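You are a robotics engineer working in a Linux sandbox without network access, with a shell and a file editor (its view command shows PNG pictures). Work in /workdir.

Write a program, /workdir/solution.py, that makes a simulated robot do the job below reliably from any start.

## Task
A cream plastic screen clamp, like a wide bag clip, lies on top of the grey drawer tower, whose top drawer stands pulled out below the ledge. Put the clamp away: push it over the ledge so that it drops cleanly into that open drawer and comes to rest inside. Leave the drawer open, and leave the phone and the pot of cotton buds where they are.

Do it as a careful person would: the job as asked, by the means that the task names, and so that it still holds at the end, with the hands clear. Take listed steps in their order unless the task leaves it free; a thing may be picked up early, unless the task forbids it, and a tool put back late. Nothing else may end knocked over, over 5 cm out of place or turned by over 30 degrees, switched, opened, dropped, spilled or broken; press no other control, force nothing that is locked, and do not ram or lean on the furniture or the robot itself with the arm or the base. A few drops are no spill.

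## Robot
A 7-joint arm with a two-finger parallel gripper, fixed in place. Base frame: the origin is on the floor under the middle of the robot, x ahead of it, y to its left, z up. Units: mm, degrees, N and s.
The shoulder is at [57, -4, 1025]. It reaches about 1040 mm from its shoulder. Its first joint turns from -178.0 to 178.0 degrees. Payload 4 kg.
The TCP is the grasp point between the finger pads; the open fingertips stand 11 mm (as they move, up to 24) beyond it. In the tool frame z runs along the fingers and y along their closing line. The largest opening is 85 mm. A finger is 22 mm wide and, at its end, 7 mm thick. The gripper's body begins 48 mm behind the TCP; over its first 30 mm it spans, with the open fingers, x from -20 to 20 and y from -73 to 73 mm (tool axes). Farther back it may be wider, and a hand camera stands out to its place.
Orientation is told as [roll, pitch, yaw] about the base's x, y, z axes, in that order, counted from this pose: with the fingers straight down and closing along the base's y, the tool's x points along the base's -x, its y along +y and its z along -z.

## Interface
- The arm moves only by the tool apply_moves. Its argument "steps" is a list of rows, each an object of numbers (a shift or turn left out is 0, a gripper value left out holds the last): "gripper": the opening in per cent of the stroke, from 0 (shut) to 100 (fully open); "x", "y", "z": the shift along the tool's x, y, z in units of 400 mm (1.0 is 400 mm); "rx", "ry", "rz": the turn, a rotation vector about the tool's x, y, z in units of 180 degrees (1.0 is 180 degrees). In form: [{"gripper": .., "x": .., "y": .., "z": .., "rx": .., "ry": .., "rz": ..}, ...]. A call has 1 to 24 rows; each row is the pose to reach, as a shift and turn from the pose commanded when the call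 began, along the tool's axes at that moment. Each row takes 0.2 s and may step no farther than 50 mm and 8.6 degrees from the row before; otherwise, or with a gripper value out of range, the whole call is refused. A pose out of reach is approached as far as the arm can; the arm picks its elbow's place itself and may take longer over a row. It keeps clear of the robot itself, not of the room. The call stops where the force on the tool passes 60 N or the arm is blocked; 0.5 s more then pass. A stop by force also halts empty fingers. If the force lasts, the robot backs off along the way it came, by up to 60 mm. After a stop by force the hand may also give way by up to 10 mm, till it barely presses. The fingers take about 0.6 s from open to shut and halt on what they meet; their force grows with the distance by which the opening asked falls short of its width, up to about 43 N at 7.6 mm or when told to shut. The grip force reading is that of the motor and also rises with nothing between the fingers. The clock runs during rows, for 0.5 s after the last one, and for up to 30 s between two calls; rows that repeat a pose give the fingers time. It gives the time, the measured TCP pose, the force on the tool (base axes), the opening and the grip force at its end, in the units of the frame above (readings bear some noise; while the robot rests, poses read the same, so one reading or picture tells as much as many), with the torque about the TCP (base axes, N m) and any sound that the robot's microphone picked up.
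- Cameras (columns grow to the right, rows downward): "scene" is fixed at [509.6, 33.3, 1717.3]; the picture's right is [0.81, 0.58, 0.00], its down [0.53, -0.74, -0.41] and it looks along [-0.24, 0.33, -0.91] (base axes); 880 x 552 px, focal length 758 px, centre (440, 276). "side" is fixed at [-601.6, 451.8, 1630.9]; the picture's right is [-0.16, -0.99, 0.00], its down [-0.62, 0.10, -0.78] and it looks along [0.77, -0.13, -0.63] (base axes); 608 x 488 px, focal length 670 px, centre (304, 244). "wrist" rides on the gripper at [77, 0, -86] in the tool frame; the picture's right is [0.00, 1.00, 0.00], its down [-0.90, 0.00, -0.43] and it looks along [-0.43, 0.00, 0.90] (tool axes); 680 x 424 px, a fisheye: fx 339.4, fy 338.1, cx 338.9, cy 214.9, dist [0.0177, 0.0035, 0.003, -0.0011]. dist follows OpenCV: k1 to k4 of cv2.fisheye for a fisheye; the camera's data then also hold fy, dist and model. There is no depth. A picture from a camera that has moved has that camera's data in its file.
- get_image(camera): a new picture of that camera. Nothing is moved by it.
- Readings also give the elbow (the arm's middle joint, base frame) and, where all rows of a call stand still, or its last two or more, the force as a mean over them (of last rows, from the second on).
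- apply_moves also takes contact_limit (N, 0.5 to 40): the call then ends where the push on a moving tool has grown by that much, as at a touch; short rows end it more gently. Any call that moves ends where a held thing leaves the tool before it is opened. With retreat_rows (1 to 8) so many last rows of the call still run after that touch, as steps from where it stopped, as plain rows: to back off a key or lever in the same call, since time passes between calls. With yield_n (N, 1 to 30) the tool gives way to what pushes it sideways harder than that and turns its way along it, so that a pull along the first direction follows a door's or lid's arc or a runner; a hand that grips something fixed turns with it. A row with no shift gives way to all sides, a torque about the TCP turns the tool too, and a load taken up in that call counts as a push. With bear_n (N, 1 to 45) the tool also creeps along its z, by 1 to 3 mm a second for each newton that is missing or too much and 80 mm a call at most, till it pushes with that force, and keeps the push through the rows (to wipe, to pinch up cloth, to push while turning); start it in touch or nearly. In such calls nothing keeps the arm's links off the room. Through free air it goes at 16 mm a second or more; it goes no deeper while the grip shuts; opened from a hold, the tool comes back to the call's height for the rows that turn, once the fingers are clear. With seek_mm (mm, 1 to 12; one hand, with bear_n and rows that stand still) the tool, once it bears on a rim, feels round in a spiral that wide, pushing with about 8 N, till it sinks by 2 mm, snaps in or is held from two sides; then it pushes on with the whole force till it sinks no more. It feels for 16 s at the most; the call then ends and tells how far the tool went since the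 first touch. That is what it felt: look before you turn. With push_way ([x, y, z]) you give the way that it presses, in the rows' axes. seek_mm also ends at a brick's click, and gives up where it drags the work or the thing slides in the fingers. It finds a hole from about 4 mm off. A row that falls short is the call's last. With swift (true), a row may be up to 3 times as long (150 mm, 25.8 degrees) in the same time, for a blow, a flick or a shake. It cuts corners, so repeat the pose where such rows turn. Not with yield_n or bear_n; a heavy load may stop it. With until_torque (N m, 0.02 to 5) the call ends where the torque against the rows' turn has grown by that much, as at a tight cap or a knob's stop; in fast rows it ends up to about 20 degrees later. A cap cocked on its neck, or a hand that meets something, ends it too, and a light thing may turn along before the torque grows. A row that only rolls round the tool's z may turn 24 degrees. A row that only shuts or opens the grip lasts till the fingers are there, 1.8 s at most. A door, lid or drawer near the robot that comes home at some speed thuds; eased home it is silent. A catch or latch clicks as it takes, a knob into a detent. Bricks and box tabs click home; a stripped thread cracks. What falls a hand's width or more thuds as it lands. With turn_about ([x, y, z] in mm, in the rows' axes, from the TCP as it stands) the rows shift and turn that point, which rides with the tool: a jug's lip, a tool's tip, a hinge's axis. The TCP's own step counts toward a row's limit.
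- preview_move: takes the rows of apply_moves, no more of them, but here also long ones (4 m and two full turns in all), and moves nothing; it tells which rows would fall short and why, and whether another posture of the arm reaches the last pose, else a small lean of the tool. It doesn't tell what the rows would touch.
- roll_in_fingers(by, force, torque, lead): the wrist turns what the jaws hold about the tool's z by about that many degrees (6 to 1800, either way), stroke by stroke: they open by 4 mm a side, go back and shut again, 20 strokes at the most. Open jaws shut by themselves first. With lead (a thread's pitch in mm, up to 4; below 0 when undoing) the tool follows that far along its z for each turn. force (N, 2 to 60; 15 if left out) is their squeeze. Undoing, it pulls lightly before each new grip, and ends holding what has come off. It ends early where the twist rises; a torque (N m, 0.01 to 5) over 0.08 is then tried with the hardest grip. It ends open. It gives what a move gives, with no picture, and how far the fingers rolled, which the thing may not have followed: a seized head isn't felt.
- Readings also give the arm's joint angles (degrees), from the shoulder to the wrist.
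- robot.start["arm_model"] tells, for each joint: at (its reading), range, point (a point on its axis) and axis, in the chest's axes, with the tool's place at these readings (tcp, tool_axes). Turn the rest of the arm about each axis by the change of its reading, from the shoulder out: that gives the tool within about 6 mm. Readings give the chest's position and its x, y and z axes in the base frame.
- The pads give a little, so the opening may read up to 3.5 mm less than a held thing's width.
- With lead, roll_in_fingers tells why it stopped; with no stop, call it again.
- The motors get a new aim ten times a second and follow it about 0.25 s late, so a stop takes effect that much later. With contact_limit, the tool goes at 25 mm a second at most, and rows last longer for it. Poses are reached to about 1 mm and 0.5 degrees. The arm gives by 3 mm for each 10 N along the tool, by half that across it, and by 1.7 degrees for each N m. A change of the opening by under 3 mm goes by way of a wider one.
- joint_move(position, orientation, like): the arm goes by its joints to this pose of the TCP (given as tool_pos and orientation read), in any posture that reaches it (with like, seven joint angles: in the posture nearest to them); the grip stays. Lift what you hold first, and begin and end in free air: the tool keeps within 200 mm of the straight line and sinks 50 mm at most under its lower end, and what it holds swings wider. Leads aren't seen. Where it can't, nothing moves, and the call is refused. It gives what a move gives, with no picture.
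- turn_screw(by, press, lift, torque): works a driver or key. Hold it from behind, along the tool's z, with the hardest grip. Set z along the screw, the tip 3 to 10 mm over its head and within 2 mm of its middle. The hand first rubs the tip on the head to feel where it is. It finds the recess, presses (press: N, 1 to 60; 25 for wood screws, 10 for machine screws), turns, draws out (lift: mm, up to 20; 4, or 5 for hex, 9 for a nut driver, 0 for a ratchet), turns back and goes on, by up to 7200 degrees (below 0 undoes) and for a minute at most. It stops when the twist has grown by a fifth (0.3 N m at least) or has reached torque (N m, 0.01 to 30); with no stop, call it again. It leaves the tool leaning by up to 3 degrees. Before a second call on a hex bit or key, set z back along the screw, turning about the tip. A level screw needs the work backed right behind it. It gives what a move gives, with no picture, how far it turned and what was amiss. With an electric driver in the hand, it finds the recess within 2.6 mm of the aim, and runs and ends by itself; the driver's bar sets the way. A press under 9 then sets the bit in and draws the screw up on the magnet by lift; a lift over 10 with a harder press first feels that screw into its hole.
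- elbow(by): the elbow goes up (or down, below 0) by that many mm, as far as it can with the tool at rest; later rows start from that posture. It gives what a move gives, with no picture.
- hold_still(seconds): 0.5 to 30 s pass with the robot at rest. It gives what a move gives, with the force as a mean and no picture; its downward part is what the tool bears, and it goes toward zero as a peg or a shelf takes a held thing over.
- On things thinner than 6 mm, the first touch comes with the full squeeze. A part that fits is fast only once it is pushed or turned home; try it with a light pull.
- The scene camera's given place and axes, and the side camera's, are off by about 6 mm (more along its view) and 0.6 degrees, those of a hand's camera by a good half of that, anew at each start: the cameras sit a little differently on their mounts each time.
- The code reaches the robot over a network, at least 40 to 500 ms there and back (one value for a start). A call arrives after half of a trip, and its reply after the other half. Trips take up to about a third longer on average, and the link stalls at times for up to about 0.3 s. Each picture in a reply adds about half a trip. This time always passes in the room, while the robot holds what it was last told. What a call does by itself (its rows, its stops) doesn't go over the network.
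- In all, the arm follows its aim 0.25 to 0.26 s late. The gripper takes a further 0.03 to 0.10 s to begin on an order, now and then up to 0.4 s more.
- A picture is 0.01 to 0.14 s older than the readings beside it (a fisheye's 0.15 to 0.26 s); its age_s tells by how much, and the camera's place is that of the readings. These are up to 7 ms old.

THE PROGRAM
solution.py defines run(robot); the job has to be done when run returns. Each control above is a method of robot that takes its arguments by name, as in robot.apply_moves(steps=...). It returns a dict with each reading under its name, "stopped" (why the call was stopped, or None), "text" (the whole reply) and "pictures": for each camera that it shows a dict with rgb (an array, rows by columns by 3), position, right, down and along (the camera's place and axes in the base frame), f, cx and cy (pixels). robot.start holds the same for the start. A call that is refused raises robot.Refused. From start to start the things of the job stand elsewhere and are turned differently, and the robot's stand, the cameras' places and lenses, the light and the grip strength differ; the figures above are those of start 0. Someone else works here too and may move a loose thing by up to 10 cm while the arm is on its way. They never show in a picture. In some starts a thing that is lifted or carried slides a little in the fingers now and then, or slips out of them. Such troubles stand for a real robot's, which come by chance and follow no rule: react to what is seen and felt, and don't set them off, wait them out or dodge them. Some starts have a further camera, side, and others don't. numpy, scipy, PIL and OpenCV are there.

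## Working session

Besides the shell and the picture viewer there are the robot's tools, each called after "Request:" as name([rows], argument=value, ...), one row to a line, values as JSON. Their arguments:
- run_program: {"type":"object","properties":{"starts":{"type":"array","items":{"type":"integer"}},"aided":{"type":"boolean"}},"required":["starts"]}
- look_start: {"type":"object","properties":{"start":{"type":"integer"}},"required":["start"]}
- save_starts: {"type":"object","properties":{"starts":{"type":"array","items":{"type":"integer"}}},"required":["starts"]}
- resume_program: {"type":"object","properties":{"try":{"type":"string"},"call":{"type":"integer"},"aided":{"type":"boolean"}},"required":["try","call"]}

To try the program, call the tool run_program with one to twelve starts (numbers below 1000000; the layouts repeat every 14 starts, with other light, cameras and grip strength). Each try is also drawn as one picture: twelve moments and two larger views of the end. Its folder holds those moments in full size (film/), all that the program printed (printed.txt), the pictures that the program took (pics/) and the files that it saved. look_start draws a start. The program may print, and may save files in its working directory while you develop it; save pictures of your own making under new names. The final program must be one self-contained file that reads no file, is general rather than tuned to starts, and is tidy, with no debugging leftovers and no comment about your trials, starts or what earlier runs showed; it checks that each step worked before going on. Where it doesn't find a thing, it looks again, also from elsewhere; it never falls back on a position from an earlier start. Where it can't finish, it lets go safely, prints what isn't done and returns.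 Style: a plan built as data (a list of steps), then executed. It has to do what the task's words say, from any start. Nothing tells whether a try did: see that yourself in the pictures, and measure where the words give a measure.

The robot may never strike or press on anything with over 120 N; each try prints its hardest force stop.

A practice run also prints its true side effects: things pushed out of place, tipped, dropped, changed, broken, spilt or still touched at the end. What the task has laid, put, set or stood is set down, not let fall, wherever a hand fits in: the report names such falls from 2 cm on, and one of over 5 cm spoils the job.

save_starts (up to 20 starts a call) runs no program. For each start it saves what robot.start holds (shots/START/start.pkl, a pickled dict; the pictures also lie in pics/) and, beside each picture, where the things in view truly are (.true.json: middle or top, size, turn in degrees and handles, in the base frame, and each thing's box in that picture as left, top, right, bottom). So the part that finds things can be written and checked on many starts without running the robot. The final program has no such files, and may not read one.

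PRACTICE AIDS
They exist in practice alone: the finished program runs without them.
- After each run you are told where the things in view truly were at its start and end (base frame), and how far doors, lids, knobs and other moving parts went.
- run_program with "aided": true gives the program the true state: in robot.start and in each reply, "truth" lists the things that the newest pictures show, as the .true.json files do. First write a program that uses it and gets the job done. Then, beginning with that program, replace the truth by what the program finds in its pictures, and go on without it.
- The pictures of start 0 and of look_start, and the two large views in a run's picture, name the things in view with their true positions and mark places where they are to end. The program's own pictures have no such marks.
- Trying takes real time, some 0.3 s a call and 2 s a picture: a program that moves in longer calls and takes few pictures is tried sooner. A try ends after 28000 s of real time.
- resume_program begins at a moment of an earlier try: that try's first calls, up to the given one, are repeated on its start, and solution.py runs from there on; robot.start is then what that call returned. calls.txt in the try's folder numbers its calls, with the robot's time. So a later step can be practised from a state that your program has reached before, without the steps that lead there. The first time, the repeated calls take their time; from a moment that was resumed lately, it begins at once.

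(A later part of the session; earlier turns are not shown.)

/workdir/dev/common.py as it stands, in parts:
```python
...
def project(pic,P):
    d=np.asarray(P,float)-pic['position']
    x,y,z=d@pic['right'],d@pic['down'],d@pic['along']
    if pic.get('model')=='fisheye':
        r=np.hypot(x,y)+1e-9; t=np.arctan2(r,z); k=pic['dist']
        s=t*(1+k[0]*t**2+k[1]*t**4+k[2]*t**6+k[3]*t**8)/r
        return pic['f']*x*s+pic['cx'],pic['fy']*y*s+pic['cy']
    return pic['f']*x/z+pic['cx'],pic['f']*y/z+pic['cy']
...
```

View /tmp/a.png

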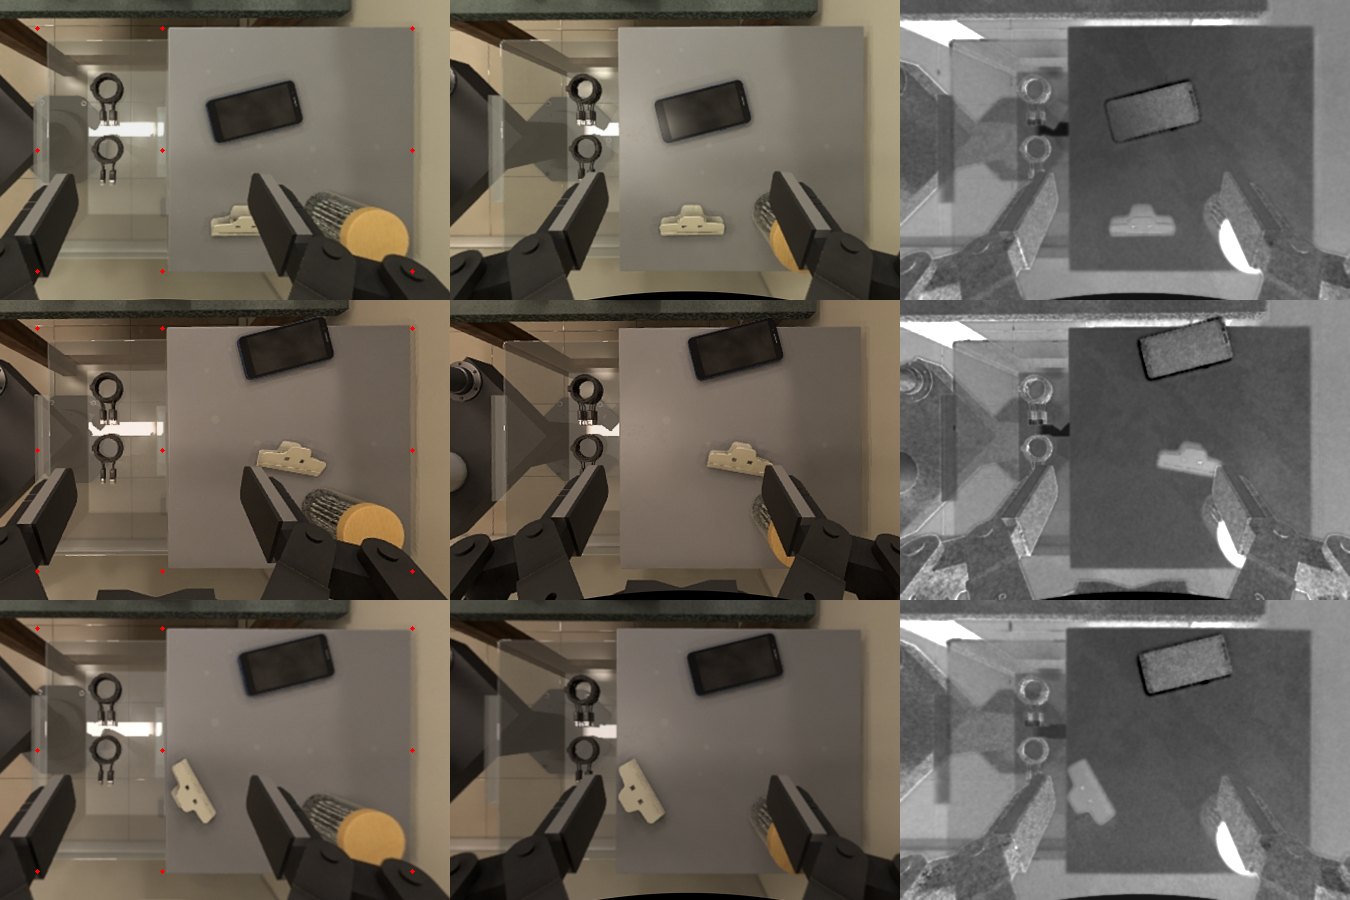

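```bash
cd /workdir; cat > dev/part1.py <<'EOF'
"""Push the screen clamp over the tower's ledge into the open top drawer.

Lengths are in mm and angles in degrees unless noted.  The tower frame has its origin in the
middle of the ledge, x along the ledge, y from the ledge to the back of the top, and z up.
"""
from collections import namedtuple

import cv2
import numpy as np
from scipy import ndimage, optimize, sparse
from scipy.sparse.csgraph import dijkstra
from scipy.spatial.transform import Rotation

# Sizes of the things.
TOP_SIDE = 390.0
DRAWER_HALF_WIDTH = 180.0
DRAWER_RIM_DEPTH = 25.0
POT_RADIUS, POT_HEIGHT, LID_THICKNESS = 37.0, 95.0, 12.0
PHONE_HALF, PHONE_HEIGHT = np.array([35.0, 71.0]), 8.0
CLAMP_HEIGHT = 34.0


class Unfinished(Exception):
    """A step cannot be completed."""


# ---------------------------------------------------------------------------- geometry

def heading(angle):
    """Unit vectors in the plane for the given angles."""
    return np.stack([np.cos(np.radians(angle)), np.sin(np.radians(angle))], -1)


def bearing(vector):
    return np.degrees(np.arctan2(vector[..., 1], vector[..., 0]))


def wrapped(angle):
    return (angle + 180.0) % 360.0 - 180.0


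def turned(xy, angle):
    c, s = np.cos(np.radians(angle)), np.sin(np.radians(angle))
    return np.stack([c * xy[..., 0] - s * xy[..., 1], s * xy[..., 0] + c * xy[..., 1]], -1)


def at_height(xy, z):
    xy = np.asarray(xy, float)
    return np.concatenate([xy, np.broadcast_to(z, xy.shape[:-1])[..., None]], -1)


def placed(points, pose):
    """Points of a thing that lies at the pose (x, y, angle)."""
    return at_height(turned(points, pose[2]) + pose[:2], points[..., 2])


def ramp(value):
    return np.maximum(value, 0.0)


class Frame:
    """An upright frame, given by its origin and yaw in the base frame."""

    def __init__(self, origin, yaw):
        self.origin, self.yaw = np.array(origin, float), float(yaw)

    def to_base(self, points):
        points = np.asarray(points, float)
        return at_height(turned(points, self.yaw), points[..., 2]) + self.origin

    def from_base(self, points):
        offset = np.asarray(points, float) - self.origin
        return at_height(turned(offset, -self.yaw), offset[..., 2])

    def moved(self, shift, turn=0.0):
        return Frame(self.to_base(shift), self.yaw + turn)


def clamp_plates():
    """The clamp's two T-shaped plates, about its centre of mass, with the handle along +y."""
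    half = np.array([[49, -18], [49, 6], [45, 10], [20, 12.5], [17.5, 15], [15, 25], [11, 29]])
    outline = np.vstack([half, half[::-1] * [-1, 1]])
    from_mouth = outline[:, 1] + 18
    upper = np.c_[outline[:, 0], 0.85 * from_mouth - 17, 0.55 * from_mouth + 8]
    return at_height(outline, 1.5), upper


CORNERS = np.array([[1.0, -1.0], [1.0, 1.0], [-1.0, 1.0], [-1.0, -1.0]])
CIRCLE = heading(np.arange(0, 360, 10))
CLAMP_LOWER, CLAMP_UPPER = clamp_plates()
CLAMP_MOUTH = np.vstack([CLAMP_LOWER[[0, -1]], CLAMP_UPPER[[-1, 0]]])
CLAMP_HINGE = np.vstack([CLAMP_LOWER[[3, -4]], CLAMP_UPPER[[-4, 3]]])
CLAMP_FACES = [CLAMP_LOWER, CLAMP_UPPER, CLAMP_MOUTH, CLAMP_HINGE]
PHONE_FACES = [at_height(CORNERS * PHONE_HALF, z) for z in (-PHONE_HEIGHT, 0.0)]
LID_FACES = [at_height(CIRCLE * POT_RADIUS, z) for z in np.linspace(-LID_THICKNESS, 0.0, 3)]
TOP_FACES = [at_height(CORNERS * TOP_SIDE / 2, 0.0)]
TOP_MIDDLE = np.array([0.0, TOP_SIDE / 2])


def inside_top(xy):
    """How far points of the tower frame lie inside the top's edges."""
    return TOP_SIDE / 2 - np.abs(xy[..., :2] - TOP_MIDDLE).max(-1)


def finger_spheres(opening):
    """Spheres (x, y, z, radius) in the tool frame that cover both fingers."""
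    half, back = opening / 2, 13.0 * opening / 85.0
    links = [((0, half + 4, 14 - back, 13), (0, half + 4, -14 - back, 13)),
             ((0, half + 20, -30 - back, 15), (0, 52 + 0.2 * half, -68, 15)),
             ((0, half + 6, -32 - back, 19), (0, 14, -68, 21))]
    finger = np.vstack([np.linspace(a, b, 6) for a, b in links])
    return np.vstack([finger, finger * [1, -1, 1, 1]])


BODY_SPHERES = np.array([[0, 0, -110, 48], [0, 0, -150, 48], [0, 0, -200, 50], [0, 0, -260, 50],
                         [80, 0, -98, 34], [-55, 0, -100, 34],
                         [70, 25, -170, 34], [70, -25, -170, 34]], float)


# ---------------------------------------------------------------------------- seeing

class View:
    """A picture as log brightness, log yellowness and a mask of what the hand leaves free."""

    def __init__(self, picture, hand_spheres=()):
        self.camera = picture
        self.eye = np.asarray(picture["position"], float)
        rgb = cv2.GaussianBlur(np.asarray(picture["rgb"], np.float32), (0, 0), 0.7)
        red, green, blue = np.moveaxis(np.log(rgb + 5.0), -1, 0)
        free = cv2.erode((rgb.max(-1) > 3).astype(np.uint8), np.ones((3, 3), np.uint8))
        for *centre, radius in hand_spheres:
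            size = picture["f"] * np.arcsin(min(1.0, (radius + 2) / np.linalg.norm(centre - self.eye)))
            cv2.circle(free, tuple(int(v) for v in self.project(centre)), int(size), 0, -1)
        self.layers = np.dstack([(red + green + blue) / 3, (red + green) / 2 - blue, free])

    def project(self, points):
        """Columns and rows at which points of the base frame appear."""
        camera, offset = self.camera, np.asarray(points, float) - self.eye
        x, y, z = (offset @ np.asarray(camera[axis], float) for axis in ("right", "down", "along"))
        if camera.get("model") == "fisheye":
            radius = np.hypot(x, y) + 1e-9
            angle = np.minimum(np.arctan2(radius, z), 1.5)
            scale = angle * np.polyval([*camera["dist"][::-1], 1.0], angle ** 2) / radius
        else:
            scale = 1.0 / np.maximum(z, 1.0)
        return (camera["f"] * x * scale + camera["cx"] - 0.5,
                camera.get("fy", camera["f"]) * y * scale + camera["cy"] - 0.5)

    def sample(self, points):
        """Brightness, yellowness and visibility at a two-dimensional array of points."""
        columns, rows = (np.float32(v) for v in self.project(points))
        values = cv2.remap(self.layers, columns, rows, cv2.INTER_LINEAR)
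        return values[..., 0], values[..., 1], values[..., 2] > 0.99


Fit = namedtuple("Fit", "pose contrast seen")


class Sheet:
    """A view redrawn from above on a level plane of a frame."""

    def __init__(self, view, frame, centre, half, step, z=0.0):
        ticks = np.arange(-half, half + step / 2, step)
        self.step = step
        self.xy = np.stack(np.meshgrid(ticks, ticks), -1) + centre
        self.eye = frame.from_base(view.eye) - [0, 0, z]
        self.bright, self.yellow, self.free = view.sample(frame.to_base(at_height(self.xy, z)))

    def shadow(self, points):
        """Where the camera sees points above the plane."""
        scale = self.eye[2] / np.maximum(self.eye[2] - points[:, 2:], 1.0)
        return self.eye[:2] + (points[:, :2] - self.eye[:2]) * scale

    def draw(self, polygons, corner=None, size=None):
        corner = self.xy[0, 0] if corner is None else corner
        image = np.zeros(size or self.free.shape, np.uint8)
        for polygon in polygons:
            cv2.fillPoly(image, [np.int32(np.round((polygon - corner) / self.step * 16))], 1, shift=4)
        return image

    def stencil(self, faces, pose):
        """The silhouette of a thing at a pose, as a kernel centred on that pose."""
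        polygons = [self.shadow(placed(face, pose)) for face in faces]
        reach = int(np.abs(np.vstack(polygons) - pose[:2]).max() / self.step) + 2
        return self.draw(polygons, pose[:2] - reach * self.step, (2 * reach + 1,) * 2)

    def edge_sources(self, field, contrast, blur):
        """A map whose sum over a region tells how much of its outline has the field higher inside."""
        free = self.free.astype(np.float32)
        smooth = cv2.GaussianBlur(field * free, (0, 0), blur) / (cv2.GaussianBlur(free, (0, 0), blur) + 1e-6)
        dy, dx = np.gradient(smooth)
        weight = ndimage.binary_erosion(self.free) / np.hypot(np.hypot(dx, dy), contrast / (2.5 * blur))
        return np.float32(-np.gradient(dx * weight, axis=1) - np.gradient(dy * weight, axis=0))

    def match(self, sources, faces, angles, guess, allowed):
        """The allowed pose at which a thing's outline follows the edges best."""
        best = (-np.inf, None)
        for angle in angles:
            stencil = self.stencil(faces, np.r_[guess, angle])
            score = cv2.filter2D(sources, -1, np.float32(stencil), borderType=cv2.BORDER_CONSTANT)
            score = np.where(allowed, score, -1e9)
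            peak = np.unravel_index(score.argmax(), score.shape)
            if score[peak] > best[0]:
                best = (score[peak], np.r_[self.xy[peak], angle])
        score, pose = best
        silhouette = self.draw([self.shadow(placed(face, pose)) for face in faces])
        outline = self.stencil(faces, pose)
        length = cv2.arcLength(max(cv2.findContours(outline, cv2.RETR_EXTERNAL, cv2.CHAIN_APPROX_TC89_KCOS)[0],
                                   key=cv2.contourArea), True)
        seen = (silhouette * self.free).sum() / outline.sum()
        return Fit(pose, score / (length * max(seen, 0.3)), seen)


def edge_contrast(views, frame, starts, ends, z=0.0):
    """Mean rise in yellowness from the left to the right side of the given lines."""
    along = ends - starts
    right = turned(along, -90) / np.linalg.norm(along, axis=-1, keepdims=True)
    points = starts[:, None] + np.linspace(0.03, 0.97, 40)[:, None] * along[:, None]
    total = 0.0
    for view in views:
        for gap in (2.0, 5.0):
            (_, outer, seen_outer), (_, inner, seen_inner) = (
                view.sample(frame.to_base(at_height(points + side * gap * right[:, None], z))) for side in (1, -1))
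            total += (np.tanh((outer - inner) / 0.08) * (seen_outer & seen_inner)).mean()
    return total / (2 * len(views))


def refine_top(views, tower):
    """The tower frame, corrected in place, turn and height to the top's edges in the views."""
    corners = CORNERS * TOP_SIDE / 2 + TOP_MIDDLE

    def misfit(change):
        frame = tower.moved(change[:3], change[3] / 4)
        return -edge_contrast(views, frame, corners, np.roll(corners, -1, 0))

    change = np.zeros(4)
    for size in (8.0, 3.0):
        simplex = np.vstack([change, change + size * np.eye(4)])
        result = optimize.minimize(misfit, change, method="Nelder-Mead",
                                   options=dict(initial_simplex=simplex, xatol=0.2, fatol=1e-3))
        change = result.x
    return tower.moved(change[:3], change[3] / 4), -result.fun


def search_top(views, around, half, heights, step):
    """The best grey square at each height, best first, as tower frames whose ledge faces the robot."""
    found = []
    for z in heights:
        sheets = [Sheet(view, Frame([0, 0, z], 0), around, half, step) for view in views if view.eye[2] > z + 80]
        if sheets:
            sources = sum(sheet.edge_sources(-sheet.yellow, 0.05, 1.2) for sheet in sheets)
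            sheets[0].free[:] = True
            fit = sheets[0].match(sources, TOP_FACES, np.arange(0, 90, 3), around, True)
            middle, angle = fit.pose[:2], fit.pose[2]
            yaw = angle + 90 * np.round((bearing(middle) - 90 - angle) / 90)
            found.append((fit.contrast, Frame([*middle, z], wrapped(yaw)).moved([*-TOP_MIDDLE, 0])))
    return [tower for _, tower in sorted(found, key=lambda item: -item[0])]


def drawer_fit(views, tower):
    """Contrast and length of the best drawer outline in front of the ledge."""
    def contrast(length, half_width):
        rim = np.array([[-half_width, -15], [-half_width, -length], [half_width, -length], [half_width, -15]])
        return edge_contrast(views, tower, rim[:-1], rim[1:], -DRAWER_RIM_DEPTH)

    return max((contrast(length, DRAWER_HALF_WIDTH + extra), length)
               for length in np.arange(60.0, 320.0, 4.0) for extra in (0.0, 4.0))


def find_thing(view, tower, faces, z, angles, cue, hide=None):
    """Where a thing lies on the top: searched all over it coarsely, then finely."""
    pose = None
    for half, step, blur in ((TOP_SIDE / 2 + 50, 3.0, 1.0), (130.0, 1.0, 2.0)):
        sheet = Sheet(view, tower, TOP_MIDDLE if pose is None else pose[:2], half, step, z)
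        if hide:
            sheet.free &= ~hide(sheet)
        sources = sheet.edge_sources(*cue(sheet), blur)
        allowed = inside_top(sheet.xy) > -12
        if pose is None:
            pose = sheet.match(sources, faces, angles, TOP_MIDDLE, allowed).pose
            fit = sheet.match(sources, faces, angles, pose[:2], allowed)
        else:
            near = np.linalg.norm(sheet.xy - pose[:2], axis=-1) < 12
            turns = np.arange(-10, 11, 2) if len(angles) > 1 else 0 * angles
            fit = sheet.match(sources, faces, pose[2] + turns, pose[:2], allowed & near)
        pose = fit.pose
    return fit


def find_pot(view, tower):
    def wooden(sheet):
        return np.minimum(sheet.yellow, sheet.yellow + sheet.bright - np.median(sheet.bright[sheet.free])), 0.25

    return find_thing(view, tower, LID_FACES, POT_HEIGHT, np.zeros(1), wooden)


def behind_pot(sheet, pot, z):
    """The part of a sheet at height z that the pot covers."""
    if pot is None:
        return np.zeros_like(sheet.free)
    rims = np.vstack([at_height(CIRCLE * (POT_RADIUS + 2) + pot[:2], height - z) for height in (0.0, POT_HEIGHT)])
    return sheet.draw([cv2.convexHull(np.float32(sheet.shadow(rims)))[:, 0]]) > 0


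def find_phone(view, tower, pot):
    return find_thing(view, tower, PHONE_FACES, PHONE_HEIGHT, np.arange(0, 180, 6), lambda sheet: (-sheet.bright, 0.3),
                      lambda sheet: behind_pot(sheet, pot, PHONE_HEIGHT))


def find_clamp(view, tower, pot, phone):
    def hide(sheet):
        hidden = behind_pot(sheet, pot, 0.0) | (inside_top(sheet.xy) < 3)
        if phone is not None:
            hidden |= sheet.draw([sheet.shadow(placed(at_height(CORNERS * (PHONE_HALF + 3), 4.0), phone))]) > 0
        return hidden

    return find_thing(view, tower, CLAMP_FACES, 0.0, np.arange(0, 360, 10), lambda sheet: (sheet.yellow, 0.06), hide)
EOF
cat > dev/t_coarse.py <<'EOF'
import sys,pickle,json,time,glob; sys.path.insert(0,'/workdir/dev')
from part1 import *
def truth_tower(th):
    D=[t for t in th if 'inside' in t['name']][0]['top']
    return Frame([D[0],D[1],880],-45).moved([0,8,0])
def truth_clamp(th,T):
    c=[t for t in th if t['name']=='screen clamp'][0]
    p=np.array(c['centre'],float); p[:2]+=turned(np.array([0,-5.5]),c['yaw'])
    return np.r_[T.from_base(p)[:2],wrapped(c['yaw']-T.yaw)]
if __name__=='__main__':
  for s in map(int,sys.argv[1:]):
    d=pickle.load(open(f'/workdir/shots/{s}/start.pkl','rb'))
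    th=json.load(open(f'/workdir/shots/{s}/pics/000_scene.true.json'))['things']
    T=truth_tower(th); t0=time.time()
    v=View(d['pictures']['scene'])
    tw=search_top([v],np.array([250.,250]),850,np.arange(700,1041,20),8.)[0]
    tw,q=refine_top([v],tw); t1=time.time()
    pot=find_pot(v,tw); ph=find_phone(v,tw,pot.pose); cl=find_clamp(v,tw,pot.pose,ph.pose)
    e=cl.pose-truth_clamp(th,T); e[2]=wrapped(e[2])
    print(s,'top err',T.from_base(tw.origin).round(),round(tw.yaw+45,1),'q%.2f'%q,'| pot %.2f %.2f'%pot[1:],pot.pose[:2].round(),'ph %.2f %.2f'%ph[1:],'cl %.2f %.2f'%cl[1:],e.round(),'%.1f %.1fs'%(t1-t0,time.time()-t1))
EOF
python3 dev/t_coarse.py $(seq 0 19)
```

```text
0 top err [  1.   2. -16.] 0.2 q0.63 | pot 0.89 1.00 [100. 249.] ph 0.87 1.00 cl 0.85 1.00 [1. 0. 0.] 2.1 0.5s
1 top err [1. 5. 4.] 0.5 q0.42 | pot 0.90 1.00 [100. 247.] ph 0.89 1.00 cl 0.72 0.90 [ 2. -1.  0.] 1.9 0.5s
2 top err [-4.  3.  3.] -0.4 q0.58 | pot 0.87 1.00 [103. 247.] ph 0.91 1.00 cl 0.84 1.00 [ 3. -0.  0.] 1.9 0.5s
3 top err [  4. -10. -16.] 0.4 q0.69 | pot 0.91 1.00 [101. 249.] ph 0.90 1.00 cl 0.78 1.00 [ 1. -0.  1.] 1.7 0.4s
4 top err [ -13. -173.    4.] -0.3 q0.25 | pot 0.32 1.00 [-115.   14.] ph 0.86 1.00 cl 0.78 1.00 [  2. 177.   1.] 1.9 0.5s
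5 top err [  1.   9. -15.] -0.3 q0.71 | pot 0.90 1.00 [101. 247.] ph 0.90 1.00 cl 0.69 1.00 [ 0. -1. -1.] 2.0 0.4s
6 top err [  6.   8. -14.] 0.2 q0.67 | pot 0.88 1.00 [101. 247.] ph 0.89 1.00 cl 0.69 1.00 [ 2. -1.  0.] 1.4 0.4s
7 top err [ 13.  33. -49.] 0.5 q0.44 | pot 0.85 1.00 [ 97. 244.] ph 0.92 1.00 cl 0.74 1.00 [ -3. -14.   0.] 1.5 0.5s
8 top err [-456. -200.  -68.] 0.1 q0.36 | pot 0.41 1.00 [-66. 181.] ph 0.44 1.00 cl 0.33 1.00 [  78.  157. -120.] 1.5 0.4s
9 top err [10.  5.  0.] 0.2 q0.73 | pot 0.90 1.00 [101. 247.] ph 0.88 1.00 cl 0.83 1.00 [ 1. -1.  0.] 1.4 0.4s
10 top err [ 1.  4. -5.] 0.1 q0.63 | pot 0.89 1.00 [101. 248.] ph 0.90 1.00 cl 0.84 1.00 [ 2. -2. -1.] 1.6 0.5s
11 top err [   5. -168.  -50.] 1.1 q0.37 | pot 0.41 1.00 [-51.   1.] ph 0.91 1.00 cl 0.78 1.00 [ 17. 188.  -2.] 1.6 0.3s
12 top err [-2.  0.  2.] 0.3 q0.44 | pot 0.91 1.00 [102. 248.] ph 0.83 0.66 cl 0.76 1.00 [4. 1. 1.] 1.4 0.4s
13 top err [ 14.  18. -37.] 0.9 q0.44 | pot 0.89 1.00 [ 92. 245.] ph 0.92 1.00 cl 0.68 1.00 [ -8. -10.   0.] 1.4 0.4s
14 top err [ -2.   6. -12.] 0.3 q0.49 | pot 0.89 1.00 [101. 247.] ph 0.83 1.00 cl 0.88 1.00 [ 1. -2.  0.] 1.8 0.5s
15 top err [ 5. 16. -7.] -0.2 q0.52 | pot 0.90 1.00 [100. 246.] ph 0.89 1.00 cl 0.72 0.90 [ 2. -2.  0.] 1.9 0.5s
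16 top err [-32. -29.  40.] 0.0 q0.49 | pot 0.79 1.00 [100. 254.] ph 0.70 1.00 cl 0.76 1.00 [ 4. 14.  0.] 1.9 0.5s
17 top err [-8. -5. -9.] 0.3 q0.69 | pot 0.87 1.00 [103. 248.] ph 0.89 1.00 cl 0.83 1.00 [ 2. -0. -1.] 1.9 0.5s
18 top err [  -5. -228.  -75.] 0.2 q0.41 | pot 0.18 1.00 [-136.   36.] ph 0.28 1.00 cl 0.67 1.00 [ 11. 249.  -1.] 2.0 0.5s
19 top err [  1.  -1. -18.] 0.1 q0.74 | pot 0.89 1.00 [100. 247.] ph 0.90 1.00 cl 0.75 1.00 [ 0. -2. -1.] 1.9 0.5s
```

```bash
cd /workdir; python3 - <<'EOF'
s=open('dev/part1.py').read()
i=s.index('def search_top'); j=s.index('def drawer_fit')
s=s[:i]+'''def spot_clamp(view):
    """Fit of the clamp anywhere before the robot, and its place, with the height from its size."""
    best = None
    for z in np.arange(700.0, min(1050.0, view.eye[2] - 150), 50.0):
        frame, centre = Frame([0, 0, z], 0), np.array([400.0, 300.0])
        for half, step in ((650.0, 3.0), (120.0, 1.5)):
            sheet = Sheet(view, frame, centre, half, step)
            sheet.free &= sheet.bright > np.log(45.0)
            sources = sheet.edge_sources(sheet.yellow, 0.06, 3.0 / step)
            guess = centre if step < 3 else sheet.eye[:2]
            fit = sheet.match(sources, CLAMP_FACES, np.arange(0, 360, 10), guess, sheet.free)
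            centre = fit.pose[:2]
        if fit.seen > 0.8 and (best is None or fit.contrast > best[0]):
            best = (fit.contrast, np.r_[centre, z])
    return best


def search_top(view, clamp):
    """The grey square that the clamp lies on, as a tower frame whose ledge faces the robot."""
    ring = at_height(np.array([60.0, 70.0, 80.0])[:, None, None] * CIRCLE + clamp[:2], clamp[2])
    _, yellow, free = view.sample(ring)
    grey = np.percentile(yellow[free], 35)
    best = (-np.inf, None)
    for z in clamp[2] + np.arange(-90.0, 91.0, 15.0):
        spot = view.eye[:2] + (clamp[:2] - view.eye[:2]) * (view.eye[2] - z) / (view.eye[2] - clamp[2])
        sheet = Sheet(view, Frame([0, 0, z], 0), spot, 560.0, 5.0)
        alike = 1.0 - np.minimum(np.abs(cv2.GaussianBlur(sheet.yellow, (0, 0), 1.0) - grey) / 0.07, 1.0)
        sources = sheet.edge_sources(alike, 0.7, 1.2) + np.float32((alike - 0.5) * sheet.free) * 4 * sheet.step / TOP_SIDE
        near = np.linalg.norm(sheet.xy - spot, axis=-1) < 0.7 * TOP_SIDE
        sheet.free[:] = True
        fit = sheet.match(sources, TOP_FACES, np.arange(0, 90, 3), spot, near)
        best = max(best, (fit.contrast, (*fit.pose, z)))
    x, y, angle, z = best[1]
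    yaw = angle + 90 * np.round((bearing(np.array([x, y])) - 90 - angle) / 90)
    return Frame([x, y, z], wrapped(yaw)).moved([*-TOP_MIDDLE, 0])


'''+s[j:]
s=s.replace("    best = (-np.inf, None)\n    for z in clamp[2]","    best = (-np.inf, ())\n    for z in clamp[2]")
open('dev/part1.py','w').write(s)
s=open('dev/t_coarse.py').read()
s=s.replace("tw=search_top([v],np.array([250.,250]),850,np.arange(700,1041,20),8.)[0]","sc,c=spot_clamp(v); print('%.2f'%sc,c[2],end=' '); tw=search_top(v,c); print(T.from_base(tw.origin).round(),end=' ')")
open('dev/t_coarse.py','w').write(s)
EOF
python3 dev/t_coarse.py $(seq 0 19)
```

```text
0.87 850.0 [ -8.   1. -30.] 0 top err [  1.   2. -16.] 0.1 q0.63 | pot 0.89 1.00 [100. 249.] ph 0.87 1.00 cl 0.85 1.00 [1. 0. 0.] 5.3 0.5s
0.62 900.0 [  32. -158.  -55.] 1 top err [  28. -160.  -55.] 0.9 q0.30 | pot 0.23 1.00 [182. 251.] ph 0.83 1.00 cl 0.52 0.89 [ -3. 170.   0.] 4.9 0.5s
0.88 850.0 [-13.   3. -15.] 2 top err [-4.  3.  3.] -0.3 q0.58 | pot 0.87 1.00 [103. 247.] ph 0.91 1.00 cl 0.84 1.00 [ 3. -0.  0.] 4.7 0.5s
0.81 850.0 [  3.  -5. -30.] 3 top err [  4. -10. -16.] 0.4 q0.69 | pot 0.91 1.00 [101. 249.] ph 0.90 1.00 cl 0.78 1.00 [ 1. -0.  1.] 4.8 0.4s
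0.81 850.0 [ 23.  45. -75.] 4 top err [ 28.  47. -69.] 0.1 q0.31 | pot 0.62 1.00 [ 96. 238.] ph 0.80 1.00 cl 0.59 0.80 [ -4. -28.  -3.] 4.1 0.5s
0.67 850.0 [ -2.  17. -30.] 5 top err [  1.   9. -15.] -0.3 q0.71 | pot 0.90 1.00 [101. 247.] ph 0.90 1.00 cl 0.70 1.00 [ 0. -1. -1.] 4.8 0.5s
0.76 850.0 [  6.  10. -30.] 6 top err [  6.   8. -14.] 0.2 q0.67 | pot 0.88 1.00 [101. 247.] ph 0.89 1.00 cl 0.69 1.00 [ 2. -1.  0.] 4.7 0.5s
0.81 850.0 [ -4.  -2. -15.] 7 top err [-5.  0. -6.] 0.3 q0.71 | pot 0.91 1.00 [101. 248.] ph 0.88 1.00 cl 0.79 1.00 [ 0. -1.  0.] 4.3 0.5s
0.80 850.0 [-20. -13. -15.] 8 top err [-11.  -5.  -8.] -0.2 q0.50 | pot 0.73 0.80 [103. 248.] ph 0.90 1.00 cl 0.81 1.00 [ 1. -1. -2.] 5.0 0.6s
0.84 850.0 [  7.   4. -15.] 9 top err [10.  5. -0.] 0.2 q0.73 | pot 0.90 1.00 [101. 247.] ph 0.88 1.00 cl 0.83 1.00 [ 1. -1.  0.] 4.8 0.5s
0.86 850.0 [ -6.   2. -15.] 10 top err [ 1.  4. -5.] 0.1 q0.63 | pot 0.89 1.00 [101. 248.] ph 0.90 1.00 cl 0.84 1.00 [ 2. -2. -1.] 5.0 0.5s
0.84 850.0 [  9.  17. -30.] 11 top err [10. 16. -2.] -0.1 q0.34 | pot 0.19 1.00 [-135.  128.] ph 0.79 0.98 cl 0.82 1.00 [ 0. -4.  0.] 4.9 0.4s
0.74 900.0 [ -2.   3. -10.] 12 top err [-2.  1.  2.] 0.3 q0.44 | pot 0.91 1.00 [102. 248.] ph 0.83 0.66 cl 0.76 1.00 [4. 1. 1.] 3.8 0.5s
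0.72 850.0 [  4.   6. -30.] 13 top err [  9.   1. -11.] 0.5 q0.69 | pot 0.90 1.00 [ 98. 248.] ph 0.88 1.00 cl 0.70 0.99 [-1. -1.  0.] 4.4 0.4s
0.88 850.0 [ -7.   1. -15.] 14 top err [ -2.   6. -12.] 0.3 q0.49 | pot 0.89 1.00 [101. 247.] ph 0.83 1.00 cl 0.88 1.00 [ 1. -2.  0.] 4.6 0.5s
0.66 800.0 [  5.  23. -20.] 15 top err [ 5. 16. -8.] -0.3 q0.52 | pot 0.90 1.00 [100. 247.] ph 0.90 1.00 cl 0.72 0.90 [ 2. -2.  0.] 4.6 0.5s
0.85 850.0 [-28. -16.  15.] 16 top err [-29. -25.  36.] 0.4 q0.49 | pot 0.82 1.00 [101. 252.] ph 0.72 1.00 cl 0.77 1.00 [ 4. 12.  0.] 4.1 0.4s
0.84 850.0 [-15.  -7. -15.] 17 top err [-8. -5. -9.] 0.3 q0.69 | pot 0.87 1.00 [103. 248.] ph 0.89 1.00 cl 0.83 1.00 [ 2. -0. -1.] 3.8 0.5s
0.83 850.0 [ -8.  -8. -15.] 18 top err [-5. -9. -3.] -0.0 q0.57 | pot 0.88 1.00 [101. 249.] ph 0.90 1.00 cl 0.79 1.00 [ 2. -0. -1.] 4.1 0.5s
0.70 850.0 [ -2.  -0. -30.] 19 top err [  1.  -1. -18.] 0.1 q0.74 | pot 0.89 1.00 [100. 247.] ph 0.90 1.00 cl 0.75 1.00 [ 0. -1. -1.] 4.3 0.5s
```

```bash
cd /workdir; cat > dev/part2.py <<'EOF'


# ---------------------------------------------------------------------------- poses of the hand

FINGER_REACH = 24.0     # the shut fingertips stand this far beyond the TCP
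FINGER_RADIUS = 13.0    # the shut fingers as a round pusher
PUSH_LEVEL = 15.0       # height above the top at which the finger's place is told
SKIM, ABOVE_CLAMP, TRAVEL = 3.5, CLAMP_HEIGHT + 14.0, POT_HEIGHT + 25.0     # fingertip heights
SHOULDER, WRIST_LENGTH, ARM_LENGTH = np.array([57.0, 0.0, 1025.0]), 310.0, 708.0
FINGERTIP = at_height(CORNERS * [11.0, 7.5], FINGER_REACH)
HAND_SPHERES = np.vstack([finger_spheres(0.0), BODY_SPHERES])

Move = namedtuple("Move", "position rotation gripper contact", defaults=(None, None))
Stance = namedtuple("Stance", "side rotation")      # side: the bearing of the camera from the fingers


def hand_rotation(side, lean=0.0, lean_to=0.0, pitch=0.0):
    """Fingers down, the camera on the given side, the wrist leaning toward the bearing lean_to."""
    upright = Rotation.from_euler("XZY", [180.0, -side, pitch], degrees=True)
    return Rotation.from_rotvec([*heading(lean_to + 90.0) * lean, 0.0], degrees=True) * upright


def in_reach(position, rotation, spare=0.0):
    return np.linalg.norm(position - rotation.apply([0, 0, WRIST_LENGTH]) - SHOULDER) <= ARM_LENGTH - spare


def fingertip_drop(rotation):
    """How far the lowest corner of the shut fingers lies under the TCP."""
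    return -rotation.apply(FINGERTIP)[:, 2].min()


def finger_offset(rotation):
    """The finger's place in the plane, counted from the TCP."""
    return rotation.apply([0.0, 0.0, FINGER_REACH + SKIM - PUSH_LEVEL])[:2]


def tcp_for(tower, xy, height, rotation):
    """The TCP that puts the finger over a place of the tower frame, its tip at that height."""
    return tower.to_base([*xy, height]) + [*-finger_offset(rotation), fingertip_drop(rotation)]


# ---------------------------------------------------------------------------- planning the pushes

GYRATION = 29.0         # how strongly the friction under the clamp resists turning
DROP_LINE, DROP_ZONE = -10.0, 105.0     # where the clamp has surely fallen, and how far off-centre it may
STRIDE, TICK, HORIZON = 25.0, 2.5, 90.0
APPROACH_GAP = 12.0
FRESH_START_COST, EFFORT = 22.0, 0.25
MODELS = np.array([[0.3, -2.5], [0.3, 2.5], [0.9, -2.5], [0.9, 2.5]])       # finger friction, aiming error

Push = namedtuple("Push", "start end stance fresh final")


def nearest_on(outline, points):
    """The nearest point of a closed outline for each of the points."""
    first = outline[:, :2]
    edge = np.roll(first, -1, 0) - first
    offset = points[..., None, :] - first
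    gaps = offset - np.clip((offset * edge).sum(-1) / (edge * edge).sum(-1), 0, 1)[..., None] * edge
    index = (gaps * gaps).sum(-1).argmin(-1)
    return points - np.take_along_axis(gaps, index[..., None, None], -2)[..., 0, :]


def clamp_distance(pose, points, outline=CLAMP_LOWER):
    """Distance from a clamp's outline to points outside it."""
    local = turned(points - pose[..., :2], -pose[..., 2])
    return np.linalg.norm(local - nearest_on(outline, local), axis=-1)


def nudged(pose, finger, motion, radius, friction):
    """Poses of the clamp after a small motion of the finger, by quasi-static pushing."""
    local = turned(finger - pose[..., :2], -pose[..., 2])
    contact = nearest_on(CLAMP_UPPER, local)
    distance = np.linalg.norm(contact - local, axis=-1) + 1e-9
    normal = (contact - local) / distance[..., None]
    tangent, lever = turned(normal, 90), turned(contact, 90) / GYRATION

    def dot(a, b):
        return (a * b).sum(-1)

    motion = turned(motion, -pose[..., 2])
    sticking = motion - lever * (dot(lever, motion) / (1 + dot(lever, lever)))[..., None]
    slant = np.clip(dot(sticking, tangent) / np.maximum(dot(sticking, normal), 1e-6), -friction, friction)
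    force = normal + slant[..., None] * tangent
    force *= (ramp(radius - distance) / np.maximum(1 + dot(lever, force) * dot(lever, normal), 0.3))[..., None]
    return pose + at_height(turned(force, pose[..., 2]), np.degrees(dot(lever, force) / GYRATION))


class Planner:
    """Chooses pushes that take the clamp to the middle of the ledge, clear of phone, pot and side edges."""

    CELL = 5.0

    def __init__(self, tower, pot, phone):
        self.tower, self.pot, self.phone = tower, pot, phone
        self.cells = np.stack(np.meshgrid(np.arange(-220, 221, self.CELL), np.arange(-40, 421, self.CELL),
                                          indexing="ij"), -1)
        self.cost_to_go = self.spread_costs()

    def room(self, xy):
        """Distance from points to the phone or the pot."""
        beyond = np.abs(turned(xy - self.phone[:2], -self.phone[2])) - PHONE_HALF
        to_phone = np.linalg.norm(ramp(beyond), axis=-1) - ramp(-beyond.max(-1))
        return np.minimum(to_phone, np.linalg.norm(xy - self.pot[:2], axis=-1) - POT_RADIUS)

    @staticmethod
    def brink(xy):
        """Distance from points to any edge over which the clamp would miss the drawer."""
        x, y = np.abs(xy[..., 0]), xy[..., 1]
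        return np.minimum.reduce([TOP_SIDE / 2 - x, TOP_SIDE - y, np.hypot(ramp(DROP_ZONE + 15 - x), ramp(y))])

    def spread_costs(self):
        """The cost of the cheapest way from each cell over the ledge."""
        cost = (1 + (ramp(68 - self.room(self.cells)) / 18) ** 2 + (ramp(50 - self.brink(self.cells)) / 20) ** 2
                + 2 * ramp(24 - self.room(self.cells)) + 2 * ramp(12 - self.brink(self.cells))).ravel()
        index = np.arange(cost.size).reshape(self.cells.shape[:2])
        padded = np.pad(index, 2, constant_values=-1)
        links = []
        for dx, dy in ((1, 0), (0, 1), (1, 1), (1, -1), (2, 1), (2, -1), (1, 2), (1, -2)):
            other = np.roll(padded, (-dx, -dy), (0, 1))[2:-2, 2:-2]
            a, b = index[other >= 0], other[other >= 0]
            links.append((a, b, (cost[a] + cost[b]) / 2 * self.CELL * np.hypot(dx, dy)))
        fallen = self.cells[..., 1] <= DROP_LINE
        off_centre = 1 + (ramp(np.abs(self.cells[fallen][:, 0]) - 45) / 6) ** 2
        links.append((np.full(fallen.sum(), cost.size), index[fallen], off_centre))
        a, b, weight = (np.concatenate(column) for column in zip(*links))
        graph = sparse.csr_matrix((weight, (a, b)), shape=(cost.size + 1,) * 2)
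        return dijkstra(graph, directed=False, indices=cost.size)[:-1].reshape(index.shape)

    def remaining(self, xy):
        index = np.moveaxis((xy - self.cells[0, 0]) / self.CELL, -1, 0)
        return ndimage.map_coordinates(self.cost_to_go, index, order=1, mode="nearest")

    def clamp_room(self, poses):
        rim = np.vstack([CLAMP_LOWER[:, :2], [[-25, -18], [0, -18], [25, -18]]])
        return self.room(turned(rim, poses[..., 2:]) + poses[..., None, :2]).min(-1)

    def foresee(self, clamp, starts, ways):
        """For straight pushes: the lowest cost on the way, the travel to it, and whether the clamp then falls."""
        poses = np.broadcast_to(clamp, (len(MODELS), len(starts), 3)).copy()
        poses[..., :2] += MODELS[:, 1, None, None] * turned(ways, 90)
        radius = np.minimum(FINGER_RADIUS, clamp_distance(poses, starts, CLAMP_UPPER))
        origin = poses[..., :2].copy()
        wanted_room, wanted_brink = min(14.0, self.clamp_room(clamp) - 3), min(20.0, self.brink(clamp) - 3)
        finger_room = np.minimum(FINGER_RADIUS + 9, self.room(starts))
        penalty, best = np.zeros(poses.shape[:2]), np.full(len(starts), np.inf)
        travel, falls = np.zeros(len(starts)), np.zeros(len(starts), bool)
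        for distance in np.arange(TICK, HORIZON + 1, TICK):
            finger = starts + distance * ways
            lying = poses[..., 1] > DROP_LINE
            poses = np.where(lying[..., None], nudged(poses, finger, ways, radius, MODELS[:, :1]), poses)
            penalty += lying * TICK * (EFFORT + 0.5 * ramp(wanted_room - self.clamp_room(poses))
                                       + ramp(wanted_brink - self.brink(poses)))
            penalty += 1e4 * (self.room(finger) < finger_room)
            cost = (self.remaining(clamp[:2] + poses[..., :2] - origin) + penalty).mean(0)
            better = cost < best
            best[better], travel[better] = cost[better], distance
            falls[better] = (poses[..., 1] <= DROP_LINE).all(0)[better]
        return best, travel, falls

    def clearance(self, rotation, start, end, from_above):
        """The least room between the hand and the pot or the wall; below zero if out of reach."""
        stations = [(xy, SKIM) for xy in np.linspace(start, end, 5)]
        stations += [(start, height) for height in (ABOVE_CLAMP, TRAVEL) if from_above]
        tcps = np.array([tcp_for(self.tower, xy, height, rotation) for xy, height in stations])
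        if not all(in_reach(tcp, rotation) for tcp in tcps):
            return -1.0
        centres = self.tower.from_base(tcps[:, None] + rotation.apply(HAND_SPHERES[:, :3]))
        to_pot = np.hypot(ramp(np.linalg.norm(centres[..., :2] - self.pot[:2], axis=-1) - POT_RADIUS),
                          ramp(centres[..., 2] - POT_HEIGHT))
        return (np.minimum(to_pot, TOP_SIDE + 10 - centres[..., 1]) - HAND_SPHERES[:, 3]).min()

    def choose_stance(self, clamp, start, end):
        """The most upright way to hold the hand that reaches, keeps clear and lets the camera see the clamp."""
        place = self.tower.to_base([*start, 0.0])
        outward = bearing(place - SHOULDER)
        to_clamp = bearing(clamp[:2] - start) + self.tower.yaw
        from_pot = bearing(start - self.pot[:2]) + self.tower.yaw
        leans = [(0.0, 0.0)] + [(lean, to) for lean in (8.0, 15.0, 22.0, 29.0) for to in (outward + 180, from_pot)]
        options = []
        for swing in np.arange(-105.0, 151.0, 15.0):
            blind = abs(wrapped(outward + swing - to_clamp))
            if blind <= 105:
                options += [(lean + 0.3 * ramp(blind - 75) + 0.04 * abs(swing - 105), outward + swing, lean, to)
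                            for lean, to in leans]
        best = (np.inf, None)
        for cost, side, lean, to in sorted(options):
            if cost >= best[0]:
                break
            rotation = hand_rotation(side, lean, to)
            room = self.clearance(rotation, start, end, True)
            if room >= 7 and cost + ramp(20 - room) < best[0]:
                best = (cost + ramp(20 - room), Stance(side, rotation))
        return best

    def fresh_starts(self, clamp):
        """Places all round the clamp at which the finger can come down, each with its way to push."""
        angle, offset = (v.ravel() for v in np.meshgrid(np.arange(0, 360, 10.0), [-30, -18, -10, -4, 0, 4, 10, 18, 30]))
        ways = heading(angle)
        starts = clamp[:2] + offset[:, None] * turned(ways, 90) - 90 * ways
        for _ in range(12):
            starts += (clamp_distance(clamp, starts) - FINGER_RADIUS - APPROACH_GAP)[:, None] * ways
        usable = (self.room(starts) > FINGER_RADIUS + 8) & (np.linalg.norm(starts - clamp[:2], axis=-1) < 90)
        return starts[usable], ways[usable]

    def next_push(self, clamp, finger=None, stance=None):
        """The best next push, either on from where the finger stands or from a fresh start."""
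        clamp = np.array([clamp[0], max(clamp[1], DROP_LINE + 8), clamp[2]])
        starts, ways = self.fresh_starts(clamp)
        fresh = np.ones(len(starts), bool)
        if finger is not None:
            onward = heading(bearing(clamp[:2] - finger) + np.arange(-80.0, 81.0, 4.0))
            starts, ways = np.vstack([starts, np.broadcast_to(finger, onward.shape)]), np.vstack([ways, onward])
            fresh = np.r_[fresh, np.zeros(len(onward), bool)]
        costs, travel, falls = self.foresee(clamp, starts, ways)
        gain = self.remaining(clamp[None, :2])[0] - costs
        costs = costs + fresh * np.minimum(FRESH_START_COST, 0.6 * gain)
        best = (np.inf, None)
        for i in np.argsort(costs):
            if costs[i] >= best[0] or gain[i] <= 1.0:
                continue
            stride = STRIDE + ramp(clamp_distance(clamp, starts[i], CLAMP_UPPER) - FINGER_RADIUS)
            final = bool(falls[i]) and travel[i] <= stride + 15
            end = starts[i] + ways[i] * (travel[i] + 10 if final else min(stride, travel[i]))
            if self.room(end) < FINGER_RADIUS + 6:
                end = starts[i] + ways[i] * min(stride, travel[i])
            if fresh[i]:
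                awkward, chosen = self.choose_stance(clamp, starts[i], end)
            else:
                awkward, chosen = 0.0 if self.clearance(stance.rotation, finger, end, False) >= 5 else np.inf, stance
            if costs[i] + 0.3 * awkward < best[0]:
                best = (costs[i] + 0.3 * awkward, Push(starts[i], end, chosen, bool(fresh[i]), final))
        return best[1]

    def free_spot(self, clamp):
        """An empty place on the top near the clamp that the upright hand reaches, and the stance for it."""
        spots = self.cells[::3, ::3].reshape(-1, 2)
        spots = spots[inside_top(spots) >= 25]
        distance = np.linalg.norm(spots - clamp[:2], axis=-1)
        side = self.tower.yaw + 180.0
        stance = Stance(side, hand_rotation(side))
        for i in np.argsort(distance + 10 * ramp(100 - distance) + 10 * ramp(50 - self.room(spots))):
            if distance[i] > 80 and self.room(spots[i]) > 30 and self.clearance(stance.rotation, spots[i], spots[i], True) > 20:
                return spots[i], stance
        raise Unfinished("there is no empty place at which to feel the top")
EOF
cat > dev/t_plan.py <<'EOF'
import sys,time,json; 
exec(open('/workdir/dev/part1.py').read()+open('/workdir/dev/part2.py').read())
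def episode(T,clamp,pot,phone,rng,draw=None):
    P=Planner(T,pot+np.r_[rng.normal(0,2,2),0],phone+np.r_[rng.normal(0,2,2),0]); Pt=Planner.__new__(Planner); Pt.pot,Pt.phone=pot,phone
    mu=rng.uniform(.2,1.2); bias=rng.normal(0,2.5,2); rad=rng.uniform(11,15)
    finger=st=None; nf=0; minroom=r0=Pt.clamp_room(clamp); minb=b0=P.brink(clamp); leans=[]
    for k in range(40):
        p=P.next_push(clamp+np.r_[bias+rng.normal(0,.7,2),rng.normal(0,1.5)],finger,st)
        if p is None: return 'stuck',k,nf,minroom,minb,clamp,leans
        nf+=p.fresh; st=p.stance
        if p.fresh: leans.append(round(np.degrees(np.arccos(-st.rotation.apply([0,0,1])[2]))))
        L=np.linalg.norm(p.end-p.start); w=(p.end-p.start)/L
        if draw is not None:
            cv2.polylines(draw,[px(placed(CLAMP_LOWER,clamp))],True,(0,140,200),1); cv2.line(draw,tuple(px(p.start).tolist()),tuple(px(p.end).tolist()),(0,0,255),1)
            if p.fresh: cv2.circle(draw,tuple(px(p.start).tolist()),8,(0,0,255),1)
        for d in np.arange(0,L,.7):
            clamp=nudged(clamp,p.start+d*w,w,rad,mu)
            minroom=min(minroom,Pt.clamp_room(clamp)); minb=min(minb,P.brink(clamp))
            if inside_top(clamp)<0:
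                return ('ok' if clamp[1]<0 and abs(clamp[0])<110 and minroom>min(0,r0-2) else 'BAD'),k+1,nf,minroom,minb,clamp,leans
        finger=p.end
    return 'slow',k,nf,minroom,minb,clamp,leans
def px(p): return np.int32(np.stack([p[...,0]*.6+150,270-p[...,1]*.6],-1))
def canvas(pot,phone):
    im=np.full((310,300,3),255,'u1'); cv2.polylines(im,[px(CORNERS*195+TOP_MIDDLE)],True,(0,0,0)); cv2.fillPoly(im,[px(placed(PHONE_FACES[0],phone))],(60,60,60)); cv2.fillPoly(im,[px(placed(LID_FACES[0],pot))],(80,160,220)); return im
LAY=[((314,343),(468,476,35),(342,592)),((350,307),(557,296,1),(470,463)),((385,343),(537,373,21),(454,550)),((350,378),(517,388,46),(408,521)),((420,378),(533,348,-8),(537,538)),((420,378),(621,344,-134),(449,492)),((350,378),(484,340,167),(400,530)),((314,343),(511,333,177),(343,456)),((385,343),(462,326,165),(427,577)),((385,343),(568,352,-3),(440,590)),((385,343),(517,355,8),(500,543)),((420,378),(567,359,161),(465,508)),((350,378),(468,351,-40),(384,620)),((350,307),(525,280,-33),(397,440))]
def layout(i):
    D,c,ph=LAY[i]; T=Frame([*D,880],-45).moved([0,8,0])
    cl=np.r_[T.from_base([*(np.array(c[:2])+turned(np.array([0,-5.5]),c[2])),0])[:2],c[2]+45]
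    return T,cl,np.array([100,248,0.]),np.r_[T.from_base([*ph,0])[:2],14]
if __name__=='__main__':
    rng=np.random.default_rng(int(sys.argv[2])); ims=[]; from collections import Counter; C=Counter(); t0=time.time(); N=int(sys.argv[3]); ks=[]
    for i in range(N):
        T,cl,pot,ph=layout(i%14)
        if sys.argv[1]!='0':
            Pt=Planner.__new__(Planner); Pt.pot,Pt.phone=pot,ph
            while True:
                c=cl+np.r_[heading(rng.uniform(0,360))*rng.uniform(30,100),rng.uniform(-180,180)]
                if inside_top(c)>18 and Pt.clamp_room(c)>8: cl=c; break
        im=canvas(pot,ph); r=episode(T,cl,pot,ph,rng,im); C[r[0]]+=1; ks.append(r[1:3])
        cv2.putText(im,f'{i} {r[0]} {r[1]} {r[2]} {r[6]}',(5,20),0,.45,(0,0,0))
        if N<=15 or r[0]!='ok' or r[2]>3: ims.append(im); print(i,cl.round(),r[0],r[1:3],'room %.0f brink %.0f'%r[3:5],r[5].round(),r[6])
    print(C,np.mean(ks,0),'%.1fs/step'%((time.time()-t0)/np.sum(ks,0)[0]))
    ims=(ims+[np.zeros((310,300,3),'u1')]*15)[:15]
    cv2.imwrite('/tmp/a.png',np.vstack([np.hstack(ims[k*5:k*5+5]) for k in range(3)]))
EOF
python3 dev/t_plan.py 0 0 14
```

```text
0 [ 20. 194.  80.] ok (9, 2) room 17 brink 71 [49. -0. 91.] [8, 15]
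1 [158. 127.  46.] ok (7, 1) room 66 brink 37 [67. -1. 62.] [8]
2 [ 91. 118.  66.] ok (5, 1) room 46 brink 67 [51. -1. 74.] [22]
3 [117. 117.  91.] ok (5, 1) room 45 brink 41 [74. -0. 81.] [15]
4 [104.  46.  37.] ok (3, 1) room 86 brink 45 [51. -0. 38.] [8]/workdir/dev/t_plan.py:11: RuntimeWarning: invalid value encountered in arccos
  if p.fresh: leans.append(round(np.degrees(np.arccos(-st.rotation.apply([0,0,1])[2]))))
Traceback (most recent call last):
  File "/workdir/dev/t_plan.py", line 40, in <module>
    im=canvas(pot,ph); r=episode(T,cl,pot,ph,rng,im); C[r[0]]+=1; ks.append(r[1:3])
                         ~~~~~~~^^^^^^^^^^^^^^^^^^^^
  File "/workdir/dev/t_plan.py", line 11, in episode
    if p.fresh: leans.append(round(np.degrees(np.arccos(-st.rotation.apply([0,0,1])[2]))))
                             ~~~~~^^^^^^^^^^^^^^^^^^^^^^^^^^^^^^^^^^^^^^^^^^^^^^^^^^^^^^^
ValueError: cannot convert float NaN to integer
```

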